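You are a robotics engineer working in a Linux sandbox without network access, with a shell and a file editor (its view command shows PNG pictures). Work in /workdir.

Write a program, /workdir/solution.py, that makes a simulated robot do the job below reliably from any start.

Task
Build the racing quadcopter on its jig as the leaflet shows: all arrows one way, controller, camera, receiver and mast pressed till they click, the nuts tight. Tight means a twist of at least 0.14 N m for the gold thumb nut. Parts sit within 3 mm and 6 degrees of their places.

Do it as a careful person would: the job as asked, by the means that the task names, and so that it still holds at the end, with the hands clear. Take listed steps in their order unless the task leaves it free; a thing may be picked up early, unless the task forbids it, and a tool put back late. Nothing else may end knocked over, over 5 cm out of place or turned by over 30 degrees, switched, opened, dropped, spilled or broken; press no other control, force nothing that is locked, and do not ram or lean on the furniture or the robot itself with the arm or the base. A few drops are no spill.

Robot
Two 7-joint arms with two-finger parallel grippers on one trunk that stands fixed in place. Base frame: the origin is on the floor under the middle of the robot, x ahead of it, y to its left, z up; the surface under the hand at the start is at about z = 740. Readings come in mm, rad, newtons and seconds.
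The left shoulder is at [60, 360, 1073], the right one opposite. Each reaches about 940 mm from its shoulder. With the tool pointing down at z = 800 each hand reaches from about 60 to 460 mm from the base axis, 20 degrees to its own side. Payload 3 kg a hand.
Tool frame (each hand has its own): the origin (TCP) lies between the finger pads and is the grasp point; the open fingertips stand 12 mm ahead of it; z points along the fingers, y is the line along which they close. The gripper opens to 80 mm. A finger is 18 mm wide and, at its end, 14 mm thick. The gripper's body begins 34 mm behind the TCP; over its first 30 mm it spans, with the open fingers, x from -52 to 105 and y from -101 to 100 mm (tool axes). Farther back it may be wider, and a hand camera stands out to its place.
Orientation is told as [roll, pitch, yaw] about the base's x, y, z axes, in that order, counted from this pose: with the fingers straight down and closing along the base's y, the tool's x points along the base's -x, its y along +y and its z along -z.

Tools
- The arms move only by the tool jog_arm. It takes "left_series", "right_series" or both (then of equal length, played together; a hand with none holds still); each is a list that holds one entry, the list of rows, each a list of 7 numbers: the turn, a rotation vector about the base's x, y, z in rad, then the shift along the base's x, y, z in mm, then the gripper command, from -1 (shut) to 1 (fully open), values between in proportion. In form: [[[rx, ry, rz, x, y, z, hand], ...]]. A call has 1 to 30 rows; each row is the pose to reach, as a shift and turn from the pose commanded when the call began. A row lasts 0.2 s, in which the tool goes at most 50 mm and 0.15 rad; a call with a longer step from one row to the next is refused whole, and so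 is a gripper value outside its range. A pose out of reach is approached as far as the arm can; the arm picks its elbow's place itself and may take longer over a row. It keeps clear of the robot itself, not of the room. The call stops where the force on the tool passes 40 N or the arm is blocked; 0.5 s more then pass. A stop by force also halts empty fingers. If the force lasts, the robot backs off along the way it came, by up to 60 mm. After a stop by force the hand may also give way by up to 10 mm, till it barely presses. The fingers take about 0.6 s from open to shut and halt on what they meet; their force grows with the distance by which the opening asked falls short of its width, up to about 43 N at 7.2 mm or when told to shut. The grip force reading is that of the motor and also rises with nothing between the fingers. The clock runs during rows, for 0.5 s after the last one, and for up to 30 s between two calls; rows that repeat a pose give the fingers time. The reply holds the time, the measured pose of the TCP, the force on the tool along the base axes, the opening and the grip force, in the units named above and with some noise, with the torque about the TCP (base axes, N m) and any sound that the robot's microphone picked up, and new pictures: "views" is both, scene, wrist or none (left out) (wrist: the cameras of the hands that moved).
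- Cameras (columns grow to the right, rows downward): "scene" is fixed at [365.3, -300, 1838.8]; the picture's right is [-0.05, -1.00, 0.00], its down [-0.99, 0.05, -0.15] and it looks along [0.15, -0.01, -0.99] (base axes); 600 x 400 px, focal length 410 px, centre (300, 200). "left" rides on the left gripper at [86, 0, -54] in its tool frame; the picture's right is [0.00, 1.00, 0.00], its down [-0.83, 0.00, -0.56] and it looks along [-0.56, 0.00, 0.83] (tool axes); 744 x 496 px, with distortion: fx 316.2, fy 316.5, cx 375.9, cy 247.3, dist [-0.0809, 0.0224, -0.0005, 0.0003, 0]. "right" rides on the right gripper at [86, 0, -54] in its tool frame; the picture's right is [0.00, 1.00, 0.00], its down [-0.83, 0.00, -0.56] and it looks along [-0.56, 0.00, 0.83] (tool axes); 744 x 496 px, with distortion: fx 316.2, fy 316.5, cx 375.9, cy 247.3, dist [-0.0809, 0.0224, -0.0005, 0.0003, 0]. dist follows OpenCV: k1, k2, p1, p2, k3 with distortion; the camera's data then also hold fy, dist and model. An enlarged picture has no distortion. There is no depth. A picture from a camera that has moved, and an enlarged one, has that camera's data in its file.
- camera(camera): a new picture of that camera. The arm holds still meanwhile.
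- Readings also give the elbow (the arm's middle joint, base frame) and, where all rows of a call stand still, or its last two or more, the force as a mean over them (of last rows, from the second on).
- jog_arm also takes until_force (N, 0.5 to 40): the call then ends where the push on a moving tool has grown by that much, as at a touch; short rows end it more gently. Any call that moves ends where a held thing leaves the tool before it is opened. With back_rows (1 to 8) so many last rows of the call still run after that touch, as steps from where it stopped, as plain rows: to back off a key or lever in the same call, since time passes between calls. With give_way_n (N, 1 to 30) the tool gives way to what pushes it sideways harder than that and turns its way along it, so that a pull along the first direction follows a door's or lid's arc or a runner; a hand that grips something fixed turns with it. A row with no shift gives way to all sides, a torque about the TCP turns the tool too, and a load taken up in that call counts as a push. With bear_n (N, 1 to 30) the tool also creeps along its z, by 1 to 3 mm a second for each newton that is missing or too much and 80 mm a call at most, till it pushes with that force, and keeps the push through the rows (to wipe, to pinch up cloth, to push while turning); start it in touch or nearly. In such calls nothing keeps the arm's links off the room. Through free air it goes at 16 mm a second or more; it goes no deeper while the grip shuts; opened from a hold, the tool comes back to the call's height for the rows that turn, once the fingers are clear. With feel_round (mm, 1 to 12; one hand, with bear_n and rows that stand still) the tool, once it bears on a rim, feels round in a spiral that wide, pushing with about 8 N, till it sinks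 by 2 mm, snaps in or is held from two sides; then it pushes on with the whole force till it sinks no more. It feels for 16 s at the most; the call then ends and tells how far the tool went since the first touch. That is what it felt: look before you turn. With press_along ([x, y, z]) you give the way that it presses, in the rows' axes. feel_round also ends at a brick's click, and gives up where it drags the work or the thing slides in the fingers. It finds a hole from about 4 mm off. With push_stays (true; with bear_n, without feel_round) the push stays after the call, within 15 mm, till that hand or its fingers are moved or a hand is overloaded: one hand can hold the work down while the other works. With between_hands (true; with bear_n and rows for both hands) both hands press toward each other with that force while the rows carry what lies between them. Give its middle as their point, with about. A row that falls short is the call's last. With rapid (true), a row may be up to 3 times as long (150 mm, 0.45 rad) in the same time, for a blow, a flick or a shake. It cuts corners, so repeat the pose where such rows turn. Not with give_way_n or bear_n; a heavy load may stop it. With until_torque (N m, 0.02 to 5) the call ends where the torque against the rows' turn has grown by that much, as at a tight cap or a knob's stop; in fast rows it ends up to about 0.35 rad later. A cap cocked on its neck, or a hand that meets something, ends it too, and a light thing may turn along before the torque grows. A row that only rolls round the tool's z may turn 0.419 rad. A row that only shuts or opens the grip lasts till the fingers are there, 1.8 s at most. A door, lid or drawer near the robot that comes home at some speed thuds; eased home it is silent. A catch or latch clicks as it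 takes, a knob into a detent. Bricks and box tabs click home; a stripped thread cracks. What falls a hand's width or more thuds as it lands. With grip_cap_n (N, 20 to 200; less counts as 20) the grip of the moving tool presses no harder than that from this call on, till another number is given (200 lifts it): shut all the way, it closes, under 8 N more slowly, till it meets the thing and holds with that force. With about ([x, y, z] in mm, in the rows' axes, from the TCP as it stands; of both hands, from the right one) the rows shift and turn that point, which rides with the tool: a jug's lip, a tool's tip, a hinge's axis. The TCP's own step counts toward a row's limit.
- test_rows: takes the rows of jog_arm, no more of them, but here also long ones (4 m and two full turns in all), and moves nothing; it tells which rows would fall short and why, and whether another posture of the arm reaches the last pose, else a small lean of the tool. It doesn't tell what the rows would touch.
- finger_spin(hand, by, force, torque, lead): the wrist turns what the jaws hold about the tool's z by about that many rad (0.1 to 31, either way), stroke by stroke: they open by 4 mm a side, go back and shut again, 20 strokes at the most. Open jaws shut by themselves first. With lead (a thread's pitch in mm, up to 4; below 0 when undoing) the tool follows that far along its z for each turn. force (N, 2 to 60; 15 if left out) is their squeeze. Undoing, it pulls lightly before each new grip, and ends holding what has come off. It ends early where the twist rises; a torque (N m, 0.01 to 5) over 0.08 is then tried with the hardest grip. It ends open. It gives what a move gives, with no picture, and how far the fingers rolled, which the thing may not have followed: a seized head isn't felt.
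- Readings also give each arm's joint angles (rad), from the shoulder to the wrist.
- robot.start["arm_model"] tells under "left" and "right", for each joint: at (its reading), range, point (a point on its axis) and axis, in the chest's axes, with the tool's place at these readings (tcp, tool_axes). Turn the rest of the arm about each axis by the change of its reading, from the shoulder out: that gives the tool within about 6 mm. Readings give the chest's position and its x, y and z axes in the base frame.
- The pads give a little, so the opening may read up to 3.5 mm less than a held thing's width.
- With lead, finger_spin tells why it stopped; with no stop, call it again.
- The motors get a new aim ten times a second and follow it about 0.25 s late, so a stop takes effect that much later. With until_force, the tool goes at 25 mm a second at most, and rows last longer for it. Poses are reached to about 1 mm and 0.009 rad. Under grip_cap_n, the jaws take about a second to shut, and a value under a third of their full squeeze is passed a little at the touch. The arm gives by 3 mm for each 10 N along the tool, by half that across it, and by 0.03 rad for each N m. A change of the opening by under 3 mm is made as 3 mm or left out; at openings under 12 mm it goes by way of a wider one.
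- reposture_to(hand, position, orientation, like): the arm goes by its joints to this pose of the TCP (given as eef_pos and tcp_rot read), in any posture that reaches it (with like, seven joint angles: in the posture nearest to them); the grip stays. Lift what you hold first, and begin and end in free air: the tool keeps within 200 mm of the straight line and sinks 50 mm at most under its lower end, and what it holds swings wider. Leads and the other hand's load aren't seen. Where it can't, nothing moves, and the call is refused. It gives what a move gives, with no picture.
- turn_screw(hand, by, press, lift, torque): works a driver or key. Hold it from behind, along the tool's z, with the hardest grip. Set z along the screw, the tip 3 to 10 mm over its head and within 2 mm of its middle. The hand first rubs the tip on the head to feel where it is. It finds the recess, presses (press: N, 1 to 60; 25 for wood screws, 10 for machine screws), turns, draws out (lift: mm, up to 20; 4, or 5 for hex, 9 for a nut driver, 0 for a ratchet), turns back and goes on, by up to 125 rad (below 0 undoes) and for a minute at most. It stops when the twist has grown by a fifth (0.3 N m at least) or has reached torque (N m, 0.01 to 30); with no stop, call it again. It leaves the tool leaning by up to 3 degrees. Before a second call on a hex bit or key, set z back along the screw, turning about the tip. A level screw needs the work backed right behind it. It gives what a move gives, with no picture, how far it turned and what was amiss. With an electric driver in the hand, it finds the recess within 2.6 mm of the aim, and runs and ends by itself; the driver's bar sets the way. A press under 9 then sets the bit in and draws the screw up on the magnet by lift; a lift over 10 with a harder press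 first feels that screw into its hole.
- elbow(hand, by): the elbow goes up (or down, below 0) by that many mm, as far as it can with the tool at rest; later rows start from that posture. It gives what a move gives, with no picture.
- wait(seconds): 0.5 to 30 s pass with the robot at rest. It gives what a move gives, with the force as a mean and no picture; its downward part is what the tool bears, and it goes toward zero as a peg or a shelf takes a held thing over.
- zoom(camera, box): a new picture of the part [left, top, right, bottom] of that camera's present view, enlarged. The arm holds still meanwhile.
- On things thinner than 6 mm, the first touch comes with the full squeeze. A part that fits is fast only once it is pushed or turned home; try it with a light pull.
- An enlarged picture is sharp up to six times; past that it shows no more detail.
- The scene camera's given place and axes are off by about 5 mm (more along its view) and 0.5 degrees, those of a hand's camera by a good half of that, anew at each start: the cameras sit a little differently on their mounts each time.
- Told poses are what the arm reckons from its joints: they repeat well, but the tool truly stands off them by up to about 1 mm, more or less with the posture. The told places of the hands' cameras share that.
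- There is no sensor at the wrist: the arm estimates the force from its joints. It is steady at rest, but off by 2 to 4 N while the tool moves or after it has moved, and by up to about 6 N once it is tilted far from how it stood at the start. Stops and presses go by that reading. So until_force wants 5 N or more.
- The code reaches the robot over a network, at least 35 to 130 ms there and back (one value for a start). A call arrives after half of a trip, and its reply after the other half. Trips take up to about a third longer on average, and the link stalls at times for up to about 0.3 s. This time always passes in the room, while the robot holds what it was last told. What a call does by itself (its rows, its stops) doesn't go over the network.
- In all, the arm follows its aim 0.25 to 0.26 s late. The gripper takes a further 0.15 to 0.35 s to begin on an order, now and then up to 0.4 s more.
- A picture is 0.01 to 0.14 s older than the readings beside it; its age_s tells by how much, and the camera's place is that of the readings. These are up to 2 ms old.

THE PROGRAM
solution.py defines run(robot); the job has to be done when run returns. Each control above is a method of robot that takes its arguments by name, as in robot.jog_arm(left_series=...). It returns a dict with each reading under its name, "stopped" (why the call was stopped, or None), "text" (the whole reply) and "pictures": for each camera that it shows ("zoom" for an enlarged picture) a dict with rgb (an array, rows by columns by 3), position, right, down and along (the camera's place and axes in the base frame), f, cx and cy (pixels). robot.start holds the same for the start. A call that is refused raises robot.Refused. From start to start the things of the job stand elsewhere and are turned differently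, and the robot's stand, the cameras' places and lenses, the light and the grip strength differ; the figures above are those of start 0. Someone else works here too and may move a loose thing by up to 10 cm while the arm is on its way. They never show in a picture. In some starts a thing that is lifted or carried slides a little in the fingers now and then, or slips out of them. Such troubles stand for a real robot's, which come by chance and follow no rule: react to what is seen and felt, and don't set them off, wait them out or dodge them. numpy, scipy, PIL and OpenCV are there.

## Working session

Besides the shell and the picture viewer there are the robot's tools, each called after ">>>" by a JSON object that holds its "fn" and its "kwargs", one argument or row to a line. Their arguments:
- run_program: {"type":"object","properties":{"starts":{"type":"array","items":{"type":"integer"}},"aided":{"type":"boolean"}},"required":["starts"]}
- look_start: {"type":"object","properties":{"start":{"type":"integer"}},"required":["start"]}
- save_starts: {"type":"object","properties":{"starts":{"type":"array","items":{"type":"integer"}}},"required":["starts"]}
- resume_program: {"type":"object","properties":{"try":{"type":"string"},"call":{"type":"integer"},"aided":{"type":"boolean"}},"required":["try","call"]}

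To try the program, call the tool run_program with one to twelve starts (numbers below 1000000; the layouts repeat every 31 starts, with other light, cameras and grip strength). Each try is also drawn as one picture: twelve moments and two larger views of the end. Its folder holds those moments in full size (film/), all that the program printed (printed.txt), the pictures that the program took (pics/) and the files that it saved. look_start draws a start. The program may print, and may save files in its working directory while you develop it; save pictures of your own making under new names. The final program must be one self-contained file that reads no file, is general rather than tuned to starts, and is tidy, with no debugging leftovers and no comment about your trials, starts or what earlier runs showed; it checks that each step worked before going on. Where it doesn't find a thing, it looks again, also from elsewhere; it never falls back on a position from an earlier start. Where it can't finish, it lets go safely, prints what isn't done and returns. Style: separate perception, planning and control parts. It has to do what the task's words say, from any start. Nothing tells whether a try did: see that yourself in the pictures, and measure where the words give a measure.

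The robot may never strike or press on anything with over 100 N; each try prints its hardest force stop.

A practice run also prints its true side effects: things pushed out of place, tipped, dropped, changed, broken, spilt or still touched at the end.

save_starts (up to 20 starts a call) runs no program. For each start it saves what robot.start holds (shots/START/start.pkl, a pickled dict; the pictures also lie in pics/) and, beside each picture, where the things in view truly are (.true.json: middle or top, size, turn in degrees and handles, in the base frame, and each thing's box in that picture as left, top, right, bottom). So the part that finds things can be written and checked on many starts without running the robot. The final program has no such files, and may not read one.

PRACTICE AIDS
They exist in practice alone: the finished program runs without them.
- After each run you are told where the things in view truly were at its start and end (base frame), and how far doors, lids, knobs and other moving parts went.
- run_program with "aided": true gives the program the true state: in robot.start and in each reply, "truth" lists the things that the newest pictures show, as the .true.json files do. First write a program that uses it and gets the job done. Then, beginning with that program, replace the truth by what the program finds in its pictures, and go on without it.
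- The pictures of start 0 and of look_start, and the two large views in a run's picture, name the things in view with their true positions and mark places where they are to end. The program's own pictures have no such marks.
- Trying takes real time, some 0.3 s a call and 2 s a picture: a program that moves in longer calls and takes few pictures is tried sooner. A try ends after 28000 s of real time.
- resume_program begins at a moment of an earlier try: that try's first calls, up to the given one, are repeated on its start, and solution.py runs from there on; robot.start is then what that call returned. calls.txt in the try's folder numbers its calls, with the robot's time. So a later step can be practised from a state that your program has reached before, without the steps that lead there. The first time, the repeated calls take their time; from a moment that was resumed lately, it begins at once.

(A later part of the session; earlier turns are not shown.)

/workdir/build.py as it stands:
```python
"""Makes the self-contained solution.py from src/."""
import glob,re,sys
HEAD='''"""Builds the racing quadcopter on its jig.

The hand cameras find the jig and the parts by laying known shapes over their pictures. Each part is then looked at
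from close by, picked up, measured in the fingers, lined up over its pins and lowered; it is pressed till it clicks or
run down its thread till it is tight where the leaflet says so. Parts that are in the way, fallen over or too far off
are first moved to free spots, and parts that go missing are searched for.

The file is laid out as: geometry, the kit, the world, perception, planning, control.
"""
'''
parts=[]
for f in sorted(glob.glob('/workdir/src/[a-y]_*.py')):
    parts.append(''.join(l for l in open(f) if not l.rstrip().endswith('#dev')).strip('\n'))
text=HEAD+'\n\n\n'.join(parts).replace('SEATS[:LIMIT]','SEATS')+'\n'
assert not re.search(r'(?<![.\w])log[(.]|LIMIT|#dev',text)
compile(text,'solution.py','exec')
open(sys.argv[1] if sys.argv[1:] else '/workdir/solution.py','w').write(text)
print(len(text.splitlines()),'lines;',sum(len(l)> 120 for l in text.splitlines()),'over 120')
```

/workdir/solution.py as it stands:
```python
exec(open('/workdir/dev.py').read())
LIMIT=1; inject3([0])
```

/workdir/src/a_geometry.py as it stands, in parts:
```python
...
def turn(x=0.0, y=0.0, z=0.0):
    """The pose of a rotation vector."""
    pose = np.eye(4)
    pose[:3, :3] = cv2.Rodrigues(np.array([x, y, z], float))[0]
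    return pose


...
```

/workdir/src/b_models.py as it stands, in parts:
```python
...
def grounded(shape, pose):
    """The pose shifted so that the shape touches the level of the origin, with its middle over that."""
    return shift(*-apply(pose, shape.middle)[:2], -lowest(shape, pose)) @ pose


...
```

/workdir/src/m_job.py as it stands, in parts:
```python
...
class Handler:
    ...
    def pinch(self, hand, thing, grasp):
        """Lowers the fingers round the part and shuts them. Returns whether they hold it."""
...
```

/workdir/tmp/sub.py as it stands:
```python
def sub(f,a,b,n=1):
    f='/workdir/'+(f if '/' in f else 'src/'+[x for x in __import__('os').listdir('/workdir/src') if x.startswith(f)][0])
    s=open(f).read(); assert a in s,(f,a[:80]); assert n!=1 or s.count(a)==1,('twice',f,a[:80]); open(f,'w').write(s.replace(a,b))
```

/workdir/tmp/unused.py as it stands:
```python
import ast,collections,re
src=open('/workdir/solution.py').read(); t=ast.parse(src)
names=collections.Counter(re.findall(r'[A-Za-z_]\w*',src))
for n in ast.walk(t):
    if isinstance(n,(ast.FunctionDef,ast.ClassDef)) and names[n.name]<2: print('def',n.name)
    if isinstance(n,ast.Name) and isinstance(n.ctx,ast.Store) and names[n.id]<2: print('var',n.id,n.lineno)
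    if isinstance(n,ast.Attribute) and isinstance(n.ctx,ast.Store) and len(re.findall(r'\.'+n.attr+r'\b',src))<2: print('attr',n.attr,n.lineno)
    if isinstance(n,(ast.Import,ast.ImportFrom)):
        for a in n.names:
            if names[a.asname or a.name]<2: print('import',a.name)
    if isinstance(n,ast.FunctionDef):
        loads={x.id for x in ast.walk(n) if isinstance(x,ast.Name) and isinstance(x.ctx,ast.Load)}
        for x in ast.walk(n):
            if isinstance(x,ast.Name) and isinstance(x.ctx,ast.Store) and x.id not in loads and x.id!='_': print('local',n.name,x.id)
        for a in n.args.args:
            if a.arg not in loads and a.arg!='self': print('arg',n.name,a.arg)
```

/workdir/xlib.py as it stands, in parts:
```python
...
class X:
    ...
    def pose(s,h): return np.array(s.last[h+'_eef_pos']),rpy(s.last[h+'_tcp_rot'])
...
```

```bash
cd /workdir && cp -r src bak/src_ctx15_start && cd tmp && cat > e1.py <<'EOF'
from sub import sub
sub('i_', '''    """Whether the load lies upside down, and can be brought onto its side only by letting it fall over."""
    kind = load.thing.kind
    return kind in TOPPLES_AT and load.thing.pose[2, 2] < -0.5 and (load.pinch.skew or kind not in HOES)
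''', '''    """Whether the load lay so that it is best turned toward upright by tilting it and letting it fall over."""
    kind, up = load.thing.kind, load.thing.pose[2, 2]
    return bool(load.pinch.skew and up < -0.5 if kind in HOES else kind in TOPPLES_AT and up < 0.5)
''')
sub('i_', '''        attitudes = [(grounded(shape, load.thing.pose @ turn(x=TOPPLES_AT[kind] * way)), way, 0) for way in (1, -1)]
''', '''        attitudes = attitudes if load.thing.pose[2, 2] > -0.5 else []
        attitudes += [(grounded(shape, load.thing.pose @ turn(x=TOPPLES_AT[kind] * way)), way, 0)
                      for way in (1, -1) if way * load.thing.pose[2, 1] < 0.8]
''')
sub('i_', '''# the roll at which it falls on its side''', '''# the roll at which it falls over''')
EOF
python3 e1.py && cd .. && cat tmp/f5.py | head -50; grep -n "def laid_flat" -A16 src/*.py | head -40
```

```text
src=open('/workdir/tmp/mock.py').read().split("if __name__")[0]; exec(src)
rng=np.random.default_rng(int(sys.argv[1])); kind=sys.argv[2]; rr=[int(a) for a in sys.argv[3].split(',')]; N=int(sys.argv[4])
for i in range(N):
    n=int(rng.integers(31)); J=setup(n); w=J.world; t0=time.time(); log.notes=[]
    J.tidy=lambda s:None
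    k0=[s.kind for s in SEATS].index(kind); LIMIT=k0+1
    for s in SEATS[:k0]:
        t=w.loose(s.kind)[0]; t.put(w.jig.pose@s.pose,0); t.seat=s
    P=w.loose(kind)[0]; w.things=[t for t in w.things if t is P or t.seat or t.kind not in KIT or not t.reaches_over(w.jig)]
    r=rr[i%len(rr)]
    while True:
        T=flat(rng.uniform(300,800),rng.uniform(-500,400),w.level,rng.uniform(-3.14,3.14))@rests(kind)[r]
        pts=apply(T,part_points(kind))
        if w.heights(pts[:,:2],2,w.others(P)).max()<w.level+1 and w.clutter_at(pts).max()<w.level+1: break
    P.put(T,1.5); m=P.middle.round()
    try: J.build(); res='ok'
    except Unfinished as e: res='FAILED '+str(e)
    print(n,r,m,res,' '.join(log.notes),f'cpu {time.time()-t0:.0f}',flush=True)
src/f_sense.py:109:def laid_flat(kind, pose, level, eye):
src/f_sense.py-110-    """The nearest pose in which the thing rests on that level, moved along the line of sight."""
src/f_sense.py-111-    shape, rest = SHAPES[kind], rests(kind)[rest_of(kind, pose)]
src/f_sense.py-112-    up = rest[2, :3]
src/f_sense.py-113-    if kind in ROUND and abs(up[2]) < 0.9:
src/f_sense.py-114-        up = np.r_[unit(pose[2, :2]) * norm(up[:2]), up[2]]
src/f_sense.py-115-    axis, middle = np.cross(pose[:3, :3] @ up, UP), apply(pose, shape.middle)
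src/f_sense.py-116-    pose = shift(*middle) @ turn(*unit(axis) * np.arcsin(min(norm(axis), 1))) @ shift(*-middle) @ pose
src/f_sense.py-117-    ray = middle - eye
src/f_sense.py-118-    return shift(*ray * (level - lowest(shape, pose)) / ray[2]) @ pose
src/f_sense.py-119-
src/f_sense.py-120-
src/f_sense.py-121-def resting_fit(world, thing, pose, view):
src/f_sense.py-122-    """The fit of a loose part from about this pose, flat on what lies under it if that suits the picture."""
src/f_sense.py-123-    kind, shape = thing.kind, thing.shape
src/f_sense.py-124-    spins = 0 if kind in ROUND and pose[2, 2] > 0.9 else (0.11, max(0.02, 1.2 / shape.radius))
src/f_sense.py-125-    rough = best_step(shape, pose, [view], grid((6, 1.2), (6, 1.2), 0, 0, 0, spins), 0.7)[0]
```

```bash
cd /workdir && export OMP_NUM_THREADS=1; nproc; (timeout 400 python3 tmp/f5.py 1 "bottom plate" 2,3,1 12 > tmp/f5a.txt 2>&1 & timeout 400 python3 tmp/f5.py 2 "bottom plate" 3,2,1 12 > tmp/f5b.txt 2>&1 & wait); cut -c1-220 tmp/f5a.txt tmp/f5b.txt
```

```text
1
14 2 [ 367. -137.  766.] ok bottomp:r> cpu 2
15 3 [380. 373. 766.] ok bottomp:l> cpu 1
9 1 [ 441. -306.  766.] ok bottomp:r> bottomp:r> cpu 2
3 2 [398. 397. 766.] ok bottomp:l> cpu 1
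4 3 [ 394. -147.  766.] ok bottomp:r> cpu 1
7 1 [401. 389. 766.] ok bottomp:l> bottomp:r> cpu 2
25 2 [486. -71. 766.] ok bottomp:r> cpu 1
11 3 [411.   6. 766.] ok bottomp:r> cpu 1
21 1 [ 426. -432.  766.] ok bottomp:r> bottomp:r> cpu 2
24 2 [372. 146. 766.] ok bottomp:r> cpu 1
13 3 [ 323. -343.  766.] ok bottomp:r>28 cpu 1
4 1 [ 366. -152.  765.] ok bottomp:r> bottomp:r> cpu 2
25 3 [ 328. -253.  766.] ok bottomp:r>15 cpu 2
8 2 [ 354. -406.  766.] ok bottomp:r>15 cpu 1
13 1 [ 321. -233.  766.] ok bottomp:r>15 bottomp:r> cpu 2
27 3 [305. 245. 767.] ok bottomp:r> cpu 1
25 2 [ 325. -149.  766.] ok bottomp:r> cpu 1
1 1 [ 405. -104.  766.] ok bottomp:r> bottomp:r> cpu 2
7 3 [359. 371. 767.] ok bottomp:l> cpu 1
19 2 [448.  86. 766.] ok bottomp:r> cpu 1
0 1 [ 356. -324.  766.] ok bottomp:r>15 bottomp:r> cpu 2
4 3 [338. 171. 766.] ok bottomp:r> cpu 1
22 2 [422. -79. 766.] ok bottomp:r> cpu 1
21 1 [ 329. -240.  766.] ok bottomp:r>28 bottomp:r> cpu 2
```

>>> {"fn": "run_program", "kwargs": {
  "starts": [31,32,33,34,35,36,37,38,39,40,41,42],
  "aided": true
}}

```text
start 31: the simulator could not run this start; take another

start 32: the program ran to its end; ended at 347 s after 189 calls; force stops 0; side effects: none; picture: runs/046_start32/film.png
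truly, at the start (base frame, mm): bottom plate middle [825.0, 179.0, 770.0], turned 144.0 degrees; orange motor arm middle [359.0, -214.0, 757.0], turned -55.0 degrees; orange motor arm middle [464.0, -323.0, 757.0], turned -80.0 degrees; white motor arm middle [561.0, -378.0, 757.0], turned -90.0 degrees; white motor arm middle [661.0, -405.0, 757.0], turned 32.0 degrees; grey deck plate middle [578.0, -121.0, 757.0], turned 81.0 degrees; blue power board middle [401.0, -439.0, 744.0], turned -81.0 degrees; purple standoff middle [664.0, -33.0, 761.0], turned -117.0 degrees; purple standoff middle [599.0, 277.0, 755.0], turned -172.0 degrees; purple standoff middle [466.0, -28.0, 755.0], turned -2.0 degrees; purple standoff middle [773.0, 25.0, 755.0], turned 172.0 degrees; top plate middle [435.0, 260.0, 746.0], turned 129.0 degrees; red flight controller middle [796.0, -397.0, 745.0], turned -171.0 degrees; yellow nose camera middle [652.0, -489.0, 749.0], turned -28.0 degrees; green tail receiver middle [761.0, -289.0, 748.0], turned 29.0 degrees; white compass mast middle [703.0, 280.0, 762.0], turned 96.0 degrees
truly, at the end (base frame, mm): bottom plate middle [650.0, -122.0, 784.0], turned -90.0 degrees; orange motor arm middle [359.0, -214.0, 757.0], turned -55.0 degrees; orange motor arm middle [464.0, -323.0, 757.0], turned -80.0 degrees; white motor arm middle [561.0, -378.0, 757.0], turned -90.0 degrees; white motor arm middle [661.0, -405.0, 757.0], turned 32.0 degrees; grey deck plate middle [434.0, -134.0, 751.0], turned 82.0 degrees; blue power board middle [401.0, -439.0, 744.0], turned -81.0 degrees; purple standoff middle [479.0, 36.0, 755.0], turned -55.0 degrees; purple standoff middle [599.0, 277.0, 755.0], turned -172.0 degrees; purple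 standoff middle [496.0, 34.0, 746.0], turned -38.0 degrees; purple standoff middle [773.0, 25.0, 755.0], turned 172.0 degrees; top plate middle [435.0, 260.0, 746.0], turned 129.0 degrees; red flight controller middle [796.0, -397.0, 745.0], turned -171.0 degrees; yellow nose camera middle [652.0, -489.0, 749.0], turned -28.0 degrees; green tail receiver middle [761.0, -289.0, 748.0], turned 29.0 degrees; white compass mast middle [703.0, 280.0, 762.0], turned 96.0 degrees
85 dropped standoff [625.  -5. 836.]
266 dropped bottom plate [482. -54. 915.]

start 33: the program ran to its end; ended at 605 s after 308 calls; force stops 1, the hardest at 40 N; side effects: rq bottom is still touched; picture: runs/046_start33/film.png
truly, at the start (base frame, mm): bottom plate middle [745.0, 18.0, 781.0], turned -90.0 degrees; orange motor arm middle [426.0, -169.0, 757.0], turned -72.0 degrees; orange motor arm middle [496.0, -457.0, 757.0], turned 94.0 degrees; white motor arm middle [555.0, -448.0, 757.0], turned -91.0 degrees; white motor arm middle [745.0, -483.0, 757.0], turned -87.0 degrees; grey deck plate middle [516.0, 82.0, 759.0], turned -180.0 degrees; blue power board middle [916.0, -490.0, 744.0], turned -67.0 degrees; purple standoff middle [747.0, 143.0, 755.0], turned 77.0 degrees; purple standoff middle [351.0, -177.0, 755.0], turned 100.0 degrees; purple standoff middle [489.0, -33.0, 755.0], turned -43.0 degrees; purple standoff middle [676.0, -82.0, 755.0], turned 86.0 degrees; top plate middle [650.0, 18.0, 761.0], turned -90.0 degrees; red flight controller middle [637.0, -459.0, 745.0], turned 106.0 degrees; yellow nose camera middle [673.0, -564.0, 749.0], turned 10.0 degrees; green tail receiver middle [351.0, -344.0, 748.0], turned 111.0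 degrees; white compass mast middle [848.0, 129.0, 762.0], turned -22.0 degrees
truly, at the end (base frame, mm): bottom plate middle [369.0, -430.0, 952.0], turned -68.0 degrees; orange motor arm middle [426.0, -169.0, 757.0], turned -72.0 degrees; orange motor arm middle [439.0, -519.0, 757.0], turned -162.0 degrees; white motor arm middle [555.0, -448.0, 757.0], turned -91.0 degrees; white motor arm middle [745.0, -483.0, 757.0], turned -87.0 degrees; grey deck plate middle [516.0, 82.0, 759.0], turned -180.0 degrees; blue power board middle [817.0, -517.0, 744.0], turned -74.0 degrees; purple standoff middle [747.0, 143.0, 755.0], turned 77.0 degrees; purple standoff middle [351.0, -177.0, 755.0], turned 100.0 degrees; purple standoff middle [489.0, -33.0, 755.0], turned -43.0 degrees; purple standoff middle [676.0, -82.0, 755.0], turned 86.0 degrees; top plate middle [650.0, 18.0, 761.0], turned -90.0 degrees; red flight controller middle [637.0, -459.0, 745.0], turned 106.0 degrees; yellow nose camera middle [673.0, -564.0, 749.0], turned 10.0 degrees; green tail receiver middle [351.0, -344.0, 748.0], turned 111.0 degrees; white compass mast middle [444.0, 171.0, 762.0], turned -22.0 degrees
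354 inject bottom plate [349. 106. 863.] 102
Stopped: no bottom plate is to be seen. Not fitted: bottom plate, orange arm, orange arm, white arm, white arm, deck plate, power board, controller, receiver, camera, standoff, standoff, standoff, standoff, top plate, nut, nut, nut, nut, mast.

start 34: the program ran to its end; ended at 611 s after 341 calls; force stops 1, the hardest at 40 N; side effects: rq bottom is still touched; picture: runs/046_start34/film.png
truly, at the start (base frame, mm): bottom plate middle [740.0, 97.0, 781.0], turned -99.0 degrees; orange motor arm middle [719.0, -382.0, 757.0], turned 82.0 degrees; orange motor arm middle [594.0, -390.0, 757.0], turned -66.0 degrees; white motor arm middle [726.0, -267.0, 757.0], turned -173.0 degrees; white motor arm middle [430.0, -363.0, 757.0], turned 49.0 degrees; grey deck plate middle [430.0, 96.0, 751.0], turned 107.0 degrees; blue power board middle [461.0, -477.0, 744.0], turned 71.0 degrees; purple standoff middle [505.0, -41.0, 755.0], turned -50.0 degrees; purple standoff middle [842.0, 271.0, 755.0], turned -135.0 degrees; purple standoff middle [713.0, -167.0, 761.0], turned 45.0 degrees; purple standoff middle [430.0, 287.0, 755.0], turned -129.0 degrees; top plate middle [466.0, -153.0, 749.0], turned -172.0 degrees; red flight controller middle [822.0, -391.0, 745.0], turned 92.0 degrees; yellow nose camera middle [415.0, -244.0, 749.0], turned -47.0 degrees; green tail receiver middle [717.0, -483.0, 748.0], turned 168.0 degrees; white compass mast middle [784.0, 241.0, 762.0], turned -154.0 degrees
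truly, at the end (base frame, mm): bottom plate middle [380.0, -339.0, 955.0], turned -125.0 degrees; orange motor arm middle [385.0, -49.0, 757.0], turned -173.0 degrees; orange motor arm middle [594.0, -390.0, 757.0], turned -67.0 degrees; white motor arm middle [726.0, -267.0, 757.0], turned -173.0 degrees; white motor arm middle [430.0, -363.0, 757.0], turned 49.0 degrees; grey deck plate middle [430.0, 96.0, 751.0], turned 107.0 degrees; blue power board middle [461.0, -477.0, 744.0], turned 71.0 degrees; purple standoff middle [505.0, -41.0, 755.0], turned -50.0 degrees; purple standoff middle [842.0, 271.0, 755.0], turned -135.0 degrees; purple standoff middle [645.0, -254.0, 746.0], turned -98.0 degrees; purple standoff middle [430.0, 287.0, 755.0], turned -129.0 degrees; top plate middle [466.0, -153.0, 749.0], turned -172.0 degrees; red flight controller middle [822.0, -391.0, 745.0], turned 92.0 degrees; yellow nose camera middle [415.0, -244.0, 749.0], turned -47.0 degrees; green tail receiver middle [717.0, -483.0, 748.0], turned 168.0 degrees; white compass mast middle [784.0, 241.0, 762.0], turned -154.0 degrees
245 inject bottom plate [ 656. -359.  862.] 101
Stopped: no bottom plate is to be seen. Not fitted: bottom plate, orange arm, orange arm, white arm, white arm, deck plate, power board, controller, receiver, camera, standoff, standoff, standoff, standoff, top plate, nut, nut, nut, nut, mast.

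start 35: the simulator could not run this start; take another

start 36: the simulator could not run this start; take another

start 37: the simulator could not run this start; take another

start 38: the simulator could not run this start; take another

start 39: the simulator could not run this start; take another

start 40: the simulator could not run this start; take another

start 41: the simulator could not run this start; take another

start 42: the simulator could not run this start; take another
```

```bash
cd /workdir; ls -d runs/046*; for d in runs/046*; do echo $d $(ls $d | wc -l); done; df -h /workdir /tmp | head; free -m; ps aux --sort=-%cpu | head -8; du -sh runs
```

```text
runs/046_start31
runs/046_start32
runs/046_start33
runs/046_start34
runs/046_start35
runs/046_start36
runs/046_start37
runs/046_start38
runs/046_start39
runs/046_start40
runs/046_start41
runs/046_start42
runs/046_start31 23
runs/046_start32 45
runs/046_start33 79
runs/046_start34 95
runs/046_start35 17
runs/046_start36 18
runs/046_start37 16
runs/046_start38 16
runs/046_start39 16
runs/046_start40 17
runs/046_start41 15
runs/046_start42 15
Filesystem      Size  Used Avail Use% Mounted on
/dev/vda        252G   19G   63G  24% /
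/dev/vda        252G   19G   63G  24% /
               total        used        free      shared  buff/cache   available
Mem:            3984         409        3032          13         805        3575
Swap:              0           0           0
USER       PID %CPU %MEM    VSZ   RSS TTY      STAT START   TIME COMMAND
root        51  0.6  0.0      0     0 ?        S    Dec24   6:59 [kswapd0]
root         1  0.5  0.4  69316 16612 ?        S<Ll Dec24   6:47 /process_api --firecracker-init --addr 0.0.0.0:2024 --max-ws-buffer-size 32768 --block-local-connections --log-vsock-port 5002 --control-vsock-port 5001 --listen-vsock-port 2024 --tcp-readiness-only --auth-required
root     20162  0.1  0.0      0     0 ?        I    08:23   0:00 [kdamond.0]
root       353  0.0  0.0      0     0 ?        I<   Dec24   0:48 [kworker/1:1H-kblockd]
root     19343  0.0  0.0      0     0 ?        I    07:58   0:01 [kworker/1:0-cgroup_pidlist_destroy]
root     19365  0.0  0.0      0     0 ?        I    08:22   0:00 [kworker/0:0-events]
18G	runs
```

```bash
cd /workdir && for s in 32 33 34; do echo == $s; grep -n -E "inject|take|set down|dropped|not there|lost|found|refused" runs/046_start$s/log.txt | tail -14 | cut -c1-200; done
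```

```text
== 32
50:  74.7 take standoff right relay [ 0  0 24] 0.0 [663.94 -32.07 776.9 ] 0 77 605
54:  84.9 dropped standoff [625.  -5. 836.]
60: 176.4 found standoff [679. -29. 752.] 0.82 90
65: 184.1 take standoff right relay [ 0  0 24] 2.15 [670.96 -19.45 763.61] 49 133 613
71: 201.5 set down standoff [479.99  35.34 739.86] -35 103
75: 220.4 take bottom plate left relay [40  0 42] 2.0 [795.97 202.03 791.21] 0 -36 669
81: 235.6 set down bottom plate [391.02  68.07 739.86] 0 -66
85: 253.9 take bottom plate right direct [0. 0. 2.] 0.35 [391.55  68.9  752.17] 0 -65 468
89: 266.4 dropped bottom plate [482. -54. 915.]
95: 277.9 found bottom plate [449. -39. 770.] 0.79 8
96: 277.9 found standoff [496.  34. 746.] 0.81 90
101: 287.0 take bottom plate right relay [40  0 42] 2.0 [412.   -30.03 791.91] 0 -9 424
107: 299.0 set down bottom plate [392.32  71.24 739.86] 0 21
111: 311.9 take bottom plate right direct [0. 0. 2.] 0.34 [392.85  70.76 752.16] 0 21 470
== 33
173: 517.4 found bottom plate [ 975. -374.  784.] 0.31 110
174: 517.4 found bottom plate [ 726. -200.  833.] 0.24 59
175: 517.4 found deck plate [515.  83. 760.] 0.76 18
176: 517.4 found standoff [488. -33. 755.] 0.72 1
186: 560.2 found bottom plate [ 877. -416.  815.] 0.33 107
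187: 560.2 found bottom plate [ 511. -581.  822.] 0.4 80
191: 580.6 found bottom plate [ 621. -326.  787.] 0.33 14
192: 580.6 found bottom plate [ 925. -407.  767.] 0.32 0
197: 590.9 found bottom plate [788. 257. 767.] 0.47 0
198: 590.9 found bottom plate [770. 240. 773.] 0.47 4
199: 590.9 found power board [ 761. -515.  772.] 0.39 128
200: 590.9 found power board [ 756. -510.  775.] 0.31 93
201: 590.9 found nut [732. -29. 751.] 0.09 90
202: 590.9 found nut [685. 252. 746.] 0.24 180
== 34
192: 497.6 found bottom plate [ 436. -214.  804.] 0.42 90
193: 497.6 found bottom plate [ 974. -472.  796.] 0.37 98
194: 497.6 found white arm [ 725. -267.  757.] 0.75 0
195: 497.6 found nut [ 714. -331.  746.] 0.68 0
199: 522.0 found bottom plate [ 923. -340.  798.] 0.37 138
200: 522.0 found bottom plate [ 540. -146.  776.] 0.4 98
204: 536.8 found bottom plate [582.  -6. 786.] 0.26 127
205: 536.8 found bottom plate [570. -92. 784.] 0.39 122
209: 551.7 found bottom plate [787. 357. 769.] 0.52 0
210: 551.7 found bottom plate [788. 364. 766.] 0.52 0
219: 585.6 found bottom plate [ 895. -324.  799.] 0.52 114
220: 585.6 found bottom plate [ 977. -323.  770.] 0.32 118
224: 606.1 found bottom plate [956.  49. 775.] 0.44 125
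225: 606.1 found bottom plate [971.  41. 766.] 0.24 180
```

```bash
cd /workdir && ls -la --time-style=full-iso runs/046_start31 | tail -26 | cut -c24-; for s in 31 35 36 39 42; do echo == $s; tail -4 runs/046_start$s/log.txt | cut -c1-200; ls -la --time-style=full-iso runs/046_start$s/log.txt | cut -c24-; done; for s in 32 33 34; do ls -la --time-style=full-iso runs/046_start$s/log.txt runs/046_start$s/v000.pkl| cut -c24-; done
```

```text
ent   4096 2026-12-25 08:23:43.743060108 +0000 .
ent  12288 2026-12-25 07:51:34.206978723 +0000 ..
ent   4096 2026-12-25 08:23:48.573751751 +0000 .link
ent   7272 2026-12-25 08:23:43.739060108 +0000 calls_log.txt
ent   1773 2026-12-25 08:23:43.731060107 +0000 log.txt
ent   4096 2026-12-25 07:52:03.035773375 +0000 pics
ent      0 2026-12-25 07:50:46.003737057 +0000 printed.txt
ent     59 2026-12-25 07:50:45.714242800 +0000 solution.py
ent 535694 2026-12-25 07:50:50.587566646 +0000 v001.pkl
ent 388344 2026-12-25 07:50:54.414740663 +0000 v002.pkl
ent 457228 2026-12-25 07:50:56.418412297 +0000 v003.pkl
ent 472197 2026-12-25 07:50:59.046459516 +0000 v004.pkl
ent 483276 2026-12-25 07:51:00.159164802 +0000 v005.pkl
ent 482568 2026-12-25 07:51:04.502779349 +0000 v006.pkl
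ent 515836 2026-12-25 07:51:06.825482130 +0000 v007.pkl
ent 544883 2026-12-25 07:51:09.338727438 +0000 v008.pkl
ent 499596 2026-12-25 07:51:11.822540384 +0000 v009.pkl
ent 504404 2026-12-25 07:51:12.941555345 +0000 v010.pkl
ent 481325 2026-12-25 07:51:48.417476789 +0000 v011.pkl
ent 502949 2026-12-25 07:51:50.608082736 +0000 v012.pkl
ent 517335 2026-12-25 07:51:52.646979501 +0000 v013.pkl
ent 548551 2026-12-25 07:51:55.022979601 +0000 v014.pkl
ent 371728 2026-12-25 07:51:59.038979770 +0000 v015.pkl
ent 471738 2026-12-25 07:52:01.151976198 +0000 v016.pkl
ent 474261 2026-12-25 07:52:03.161524105 +0000 v017.pkl
ent 283476 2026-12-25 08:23:43.749587840 +0000 world.pkl
== 31
   view 17
  67.7 stock gone [] missing ['nut']
  67.7 found nut [532. -60. 755.] 0.37 173
  67.7 found nut [533. -60. 752.] 0.34 0
t 1773 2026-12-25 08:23:43.731060107 +0000 runs/046_start31/log.txt
== 35
  35.9 tidy standoff [ 616. -141.  761.]
   view 11
  51.3   close standoff 0.95 0.94 0.2
  51.3 inspect standoff 0.94 [ 0.46  0.89 -0.23  0.83 -0.17 -5.09]
t 1675 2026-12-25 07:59:17.462998262 +0000 runs/046_start35/log.txt
== 36
  49.6 take top plate right relay [0. 0. 2.] 0.38 [ 508.75 -153.97  756.36] -3 34 412
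  56.0 gripped 56.9 58
   view 12
  65.1   held top plate 0.92 [-0.17 -0.   -0.05  0.21 -0.11 -0.09] 0.92 [-0.17 -0.   -0.06  0.22 -0.11 -0.09]
t 1905 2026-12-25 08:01:18.899003384 +0000 runs/046_start36/log.txt
== 39
  33.7 found nut [786. -93. 746.] 0.84 0
  33.7 found nut [ 751. -331.  746.] 0.84 0
  33.7 missing Counter() [('jig', array([ 650., -121.,  752.])), ('leaflet', array([912., 589., 873.])), ('leaflet', array([ 913., -121.,  873.])), ('rack', array([650., 114., 747.])), ('peg strip', a
  33.7 tidy standoff [645.   4. 761.]
t 1553 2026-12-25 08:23:57.667060695 +0000 runs/046_start39/log.txt
== 42
  31.0 found nut [ 760. -435.  745.] 0.83 0
  31.0 found nut [729. 196. 745.] 0.83 0
  31.0 found nut [ 804. -529.  745.] 0.83 0
  31.0 missing Counter({'power board': 1}) [('jig', array([ 650., -220.,  752.])), ('leaflet', array([912., 489., 872.])), ('leaflet', array([ 888., -239.,  872.])), ('rack', array([648.,  27., 747.])
t 1593 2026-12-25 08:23:53.991060540 +0000 runs/046_start42/log.txt
t 5757 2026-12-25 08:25:41.919065092 +0000 runs/046_start32/log.txt
t 8364 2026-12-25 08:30:17.811076729 +0000 runs/046_start33/log.txt
t 8840 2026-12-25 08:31:32.103079862 +0000 runs/046_start34/log.txtls: cannot access 'runs/046_start32/v000.pkl': No such file or directory
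ls: cannot access 'runs/046_start33/v000.pkl': No such file or directory
ls: cannot access 'runs/046_start34/v000.pkl': No such file or directory
```

View /workdir/runs/046_start33/film.png

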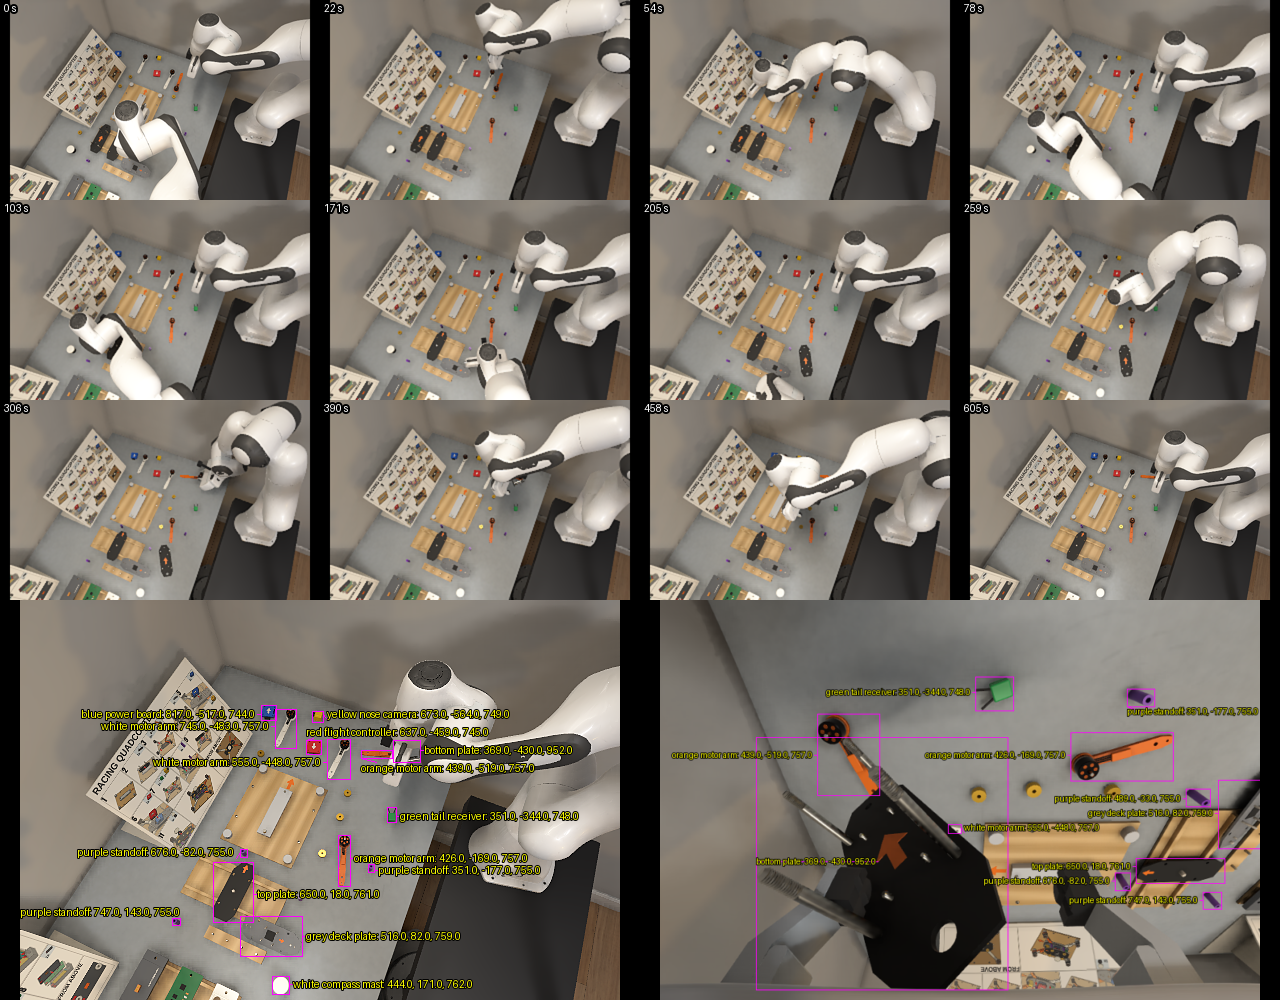

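```bash
cd /workdir && cat bak/resume_loader.py; cp bak/resume_loader.py solution.py
```

```text
exec(open('/workdir/dev.py').read())
LIMIT=1
_run=run
def run(robot):
    st=pickle.load(open('/workdir/shots/273/start.pkl','rb'))
    a=robot.camera(camera='left'); b=robot.camera(camera='right')
    start=dict(robot.start); start['pictures']={'left':a['pictures']['left'],'right':b['pictures']['right']}
    for k in ('arm_model','chest axes','chest position'): start[k]=st[k]
    class R:
        def __getattr__(s,k): return start if k=='start' else getattr(robot,k)
    _run(R())
```

>>> {"fn": "resume_program", "kwargs": {
  "try": "040_start273",
  "call": 175,
  "aided": true
}}

```text
start 273: the program ran to its end; ended at 559 s after 230 calls; force stops 0; side effects: none; picture: runs/047_start273/film.png
truly, at the start (base frame, mm): bottom plate middle [846.0, 239.0, 766.0], turned 82.0 degrees; orange motor arm middle [450.0, -192.0, 757.0], turned 148.0 degrees; orange motor arm middle [443.0, -330.0, 757.0], turned 14.0 degrees; white motor arm middle [734.0, -398.0, 757.0], turned -178.0 degrees; white motor arm middle [904.0, -450.0, 757.0], turned -142.0 degrees; grey deck plate middle [755.0, 95.0, 766.0], turned -89.0 degrees; blue power board middle [639.0, -319.0, 744.0], turned -139.0 degrees; purple standoff middle [482.0, 269.0, 755.0], turned 180.0 degrees; purple standoff middle [448.0, 161.0, 755.0], turned -108.0 degrees; purple standoff middle [622.0, -142.0, 761.0], turned -88.0 degrees; purple standoff middle [684.0, -162.0, 761.0], turned 58.0 degrees; top plate middle [563.0, 178.0, 761.0], turned -113.0 degrees; red flight controller middle [619.0, -403.0, 745.0], turned 111.0 degrees; yellow nose camera middle [549.0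, -318.0, 749.0], turned -137.0 degrees; green tail receiver middle [560.0, -505.0, 748.0], turned -37.0 degrees; white compass mast middle [753.0, 252.0, 762.0], turned 91.0 degrees
truly, at the end (base frame, mm): bottom plate middle [650.0, -123.0, 784.0], turned -90.0 degrees; orange motor arm middle [450.0, -192.0, 757.0], turned 148.0 degrees; orange motor arm middle [443.0, -330.0, 757.0], turned 14.0 degrees; white motor arm middle [734.0, -398.0, 757.0], turned -178.0 degrees; white motor arm middle [395.0, 81.0, 757.0], turned -174.0 degrees; grey deck plate middle [755.0, 95.0, 766.0], turned -89.0 degrees; blue power board middle [639.0, -319.0, 744.0], turned -139.0 degrees; purple standoff middle [482.0, 269.0, 755.0], turned 180.0 degrees; purple standoff middle [448.0, 161.0, 755.0], turned -108.0 degrees; purple standoff middle [474.0, 5.0, 755.0], turned -88.0 degrees; purple standoff middle [408.0, -15.0, 755.0], turned 58.0 degrees; top plate middle [563.0, 178.0, 761.0], turned -113.0 degrees; red flight controller middle [619.0, -403.0, 745.0], turned 111.0 degrees; yellow nose camera middle [549.0, -318.0, 749.0], turned -137.0 degrees; green tail receiver middle [346.0, -73.0, 748.0], turned -68.0 degrees; white compass mast middle [753.0, 252.0, 762.0], turned 91.0 degrees
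459 dropped bottom plate [544.  86. 840.]
487 dropped bottom plate [630. -51. 806.]
```

```bash
cd /workdir; grep -n -E "inject|take|set down|dropped|not there|lost|found bottom|refused|gripped|SEATED|held" runs/047_start273/log.txt | tail -40 | cut -c1-200
```

```text
13: 293.5 found bottom plate [549. 128. 766.] 0.29 0
44: 331.5 found bottom plate [983. 416. 786.] 0.43 158
45: 331.5 found bottom plate [299. 370. 762.] 0.61 179
49: 346.0 take bottom plate left relay [0. 0. 2.] 2.23 [297.94 368.87 800.21] 28 -26 254
50: 351.1 gripped 57.6 58
52: 353.1   held bottom plate 0.98 [ 0.12 -0.08 -0.03 -0.19  0.1  -0.  ] 0.98 [ 0.13 -0.08 -0.05 -0.18  0.11  0.01]
54: 359.9   held bottom plate 0.98 [-0.05  0.04 -0.04  0.07 -0.07  0.03] 0.98 [-0.01  0.05 -0.12  0.11 -0.1   0.06]
55: 359.9 set down bottom plate [443.04 -86.14 768.74] 21 94
61: 374.4 found bottom plate [429. -87. 768.] 0.56 95
67: 387.4 take bottom plate right relay [ 40 -22  40] 4.0 [415.84 -48.19 793.08] 0 -2 392
68: 392.4 gripped 3.6 5
70: 394.4   held bottom plate 0.22 [-0.03  0.03 -0.06 -0.06  0.01  0.04] 0.82 [-0.72  2.43  3.76 -6.15 -0.28 -0.69]
72: 398.7   held bottom plate 0.43 [ 0.39  0.43  0.43 -0.79  0.76 -0.09] 0.82 [-0.04  0.85  1.14 -1.63  0.15 -0.11]
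73: 398.7 set down bottom plate [395.56 200.83 739.59] 41 -32
79: 416.9 found bottom plate [403. 197. 766.] 0.85 0
84: 427.7 take bottom plate right relay [40  0 42] 2.0 [425.45 228.07 787.71] 0 54 609
85: 432.8 gripped 48.0 49
87: 434.8   held bottom plate 0.86 [ 0.19 -0.39 -0.22  0.15  0.13 -0.36] 0.86 [ 0.2  -0.39 -0.3   0.12  0.14 -0.37]
89: 436.2   held bottom plate 0.85 [ 0.02 -0.01 -0.07 -0.01  0.02 -0.01] 0.85 [ 0.02 -0.01 -0.09 -0.01  0.03 -0.01]
90: 436.2 set down bottom plate [388.38 233.06 739.59] 0 54
94: 447.0 take bottom plate right direct [0. 0. 2.] 0.33 [388.72 232.99 751.9 ] 0 55 601
95: 453.8 gripped 57.4 58
97: 455.8   held bottom plate 0.85 [ 0.23 -0.09 -0.3   0.49 -0.1  -0.03] 0.86 [ 0.24 -0.09 -0.33  0.49 -0.1  -0.03]
98: 459.3 dropped bottom plate [544.  86. 840.]
104: 467.9 found bottom plate [552.  99. 782.] 0.77 2
109: 474.9 take bottom plate right direct [0. 0. 2.] 0.41 [550.39 100.73 768.89] -1 162 588
110: 481.9 gripped 57.4 58
112: 483.9   held bottom plate 0.86 [-0.18 -0.07  0.19 -0.03  0.02 -0.24] 0.87 [-0.19 -0.07  0.21 -0.02  0.01 -0.24]
113: 486.9 dropped bottom plate [630. -51. 806.]
119: 497.1 found bottom plate [599. -66. 778.] 0.78 13
123: 509.1 take bottom plate right relay [40  0 42] 2.0 [ 590.27 -102.55  799.37] 0 83 472
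124: 514.4 gripped 48.0 49
126: 516.4   held bottom plate 0.89 [-0.16  0.1   0.   -0.05 -0.18 -0.12] 0.89 [-0.15  0.1  -0.01 -0.05 -0.17 -0.12]
128: 521.1   held bottom plate 0.89 [ 0.2   0.   -0.07  0.01  0.06 -0.03] 0.89 [ 0.22  0.   -0.1   0.01  0.07 -0.03]
129: 521.1 set down bottom plate [390.11 237.58 739.59] 0 84
133: 531.6 take bottom plate right direct [0. 0. 2.] 0.35 [389.76 238.1  751.91] 0 84 606
134: 538.4 gripped 57.4 58
136: 540.4   held bottom plate 0.89 [ 0.04 -0.1  -0.52  0.09 -0.    0.27] 0.9 [ 0.05 -0.1  -0.66  0.13  0.06  0.27]
138: 545.2   held bottom plate 0.87 [-0.02  0.01 -0.13 -0.01  0.07 -0.01] 0.87 [-0.01  0.01 -0.16  0.01  0.07 -0.01]
144: 553.9 SEATED bottom plate
```

```bash
cd /workdir && export OMP_NUM_THREADS=1; python3 build.py && wc -l solution.py && awk 'length>120' solution.py | wc -l && python3 tmp/unused.py | head; grep -n -E "log\(|log\.|#dev|LIMIT|open\(|pickle|truth" solution.py | head; python3 -c "import solution" && diff bak/solution_040.py solution.py; cp solution.py bak/solution_048.py; rm -rf bak/src_048; cp -r src bak/src_048
```

```text
2989 lines; 0 over 120
2989 solution.py
0
935:    tints = np.log(pixels[:, [0, 2]] / pixels[:, [1]])
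1026:        return np.exp(np.log(0.05 + 0.95 * shares) @ self.powers)
973a974,975
>         self.on_edge = "plate" in kind and abs(rest[2, 2]) < 0.3  # it is then told by its face, seen foreshortened
>         rest = rests(kind)[1] if self.on_edge else rest
1007a1010
>         self.points[:, 1] *= np.where(self.wanted, 0.6, 1.7) if self.on_edge else 1
1120a1124,1125
>     if pattern.on_edge and len(views) > 1:  # it takes several views to tell to which side its studs point
>         twins += [other @ shift(z=3) @ turn(x=np.pi) for other in [pose] + twins]
1817a1823
> TOPPLES_AT = {"orange arm": 0.42, "white arm": 0.42, "bottom plate": 0.72}  # the roll at which it falls over
1950,1951c1956,1958
<     """Whether the load is a motor arm that lies upside down, which no pinch can turn onto its side."""
<     return load.pinch.skew and load.thing.kind in HOES and load.thing.pose[2, 2] < -0.5
---
>     """Whether the load lay so that it is best turned toward upright by tilting it and letting it fall over."""
>     kind, up = load.thing.kind, load.thing.pose[2, 2]
>     return bool(load.pinch.skew and up < -0.5 if kind in HOES else kind in TOPPLES_AT and up < 0.5)
1967c1974,1976
<         attitudes = [(grounded(shape, load.thing.pose @ turn(x=0.42 * way)), way, 0) for way in (1, -1)]
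---
>         attitudes = attitudes if load.thing.pose[2, 2] > -0.5 else []
>         attitudes += [(grounded(shape, load.thing.pose @ turn(x=TOPPLES_AT[kind] * way)), way, 0)
>                       for way in (1, -1) if way * load.thing.pose[2, 1] < 0.8]
1975c1984
<         if abs(tool[2, 1]) > 0.45:
---
>         if abs(tool[2, 1]) > 0.45 and not roll:
2739,2741c2748,2750
<         load = hand.load
<         self.let_go(hand, thing, opening_for(load), rest, 2.0)
<         if load.pinch.skew:
---
>         settles = hand.load.pinch.skew or to_topple(hand.load)
>         self.let_go(hand, thing, opening_for(hand.load), rest, 2.0)
>         if settles:
```

```bash
cd /workdir && export OMP_NUM_THREADS=1; timeout 500 python3 tmp/mock.py 0 3 5 9 14 25 2>&1 | cut -c1-260
```

```text
== 0
   bottomp:l>-26 nut:r>49!690 powerbo:r~-15 receive:r~49 camera:r>-26 camera:r>-26 sim 658 cpu 9
== 3
   standof:r> orangea:r40 HOE(nut,104,26,684) bottomp:l> orangea:r> whitear:r> receive:r~49 camera:r>-26 standof:l>-15 nut:l>-15 mast:l> sim 771 cpu 16
== 5
   topplat:r> deckpla:r> nut:r>-15 bottomp:l> powerbo:r> receive:r~40 camera:r> camera:r>49 standof:l> standof:r>-26 nut:r>-15 mast:l>-34 sim 794 cpu 14
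== 9
   FAILED search nut 18
   bottomp:r> standof:r> orangea:r40 HOE(camera,114,26,686) orangea:r>15 powerbo:r> receive:r>49 camera:r>-15 standof:r>-26 nut:r>-15 sim 711 cpu 14
== 14
   topplat:r> nut:r>-15 nut:r>-15 whitear:r~49 bottomp:l> orangea:r>40 orangea:r>15 receive:r~49 camera:r> camera:r>-26 standof:l> nut:l> mast:l>-26 sim 828 cpu 13
== 25
   receive:r~49 standof:r> standof:r> whitear:r>-26 bottomp:l>!690 deckpla:l> camera:r> camera:r>-26 mast:l> sim 733 cpu 11
```

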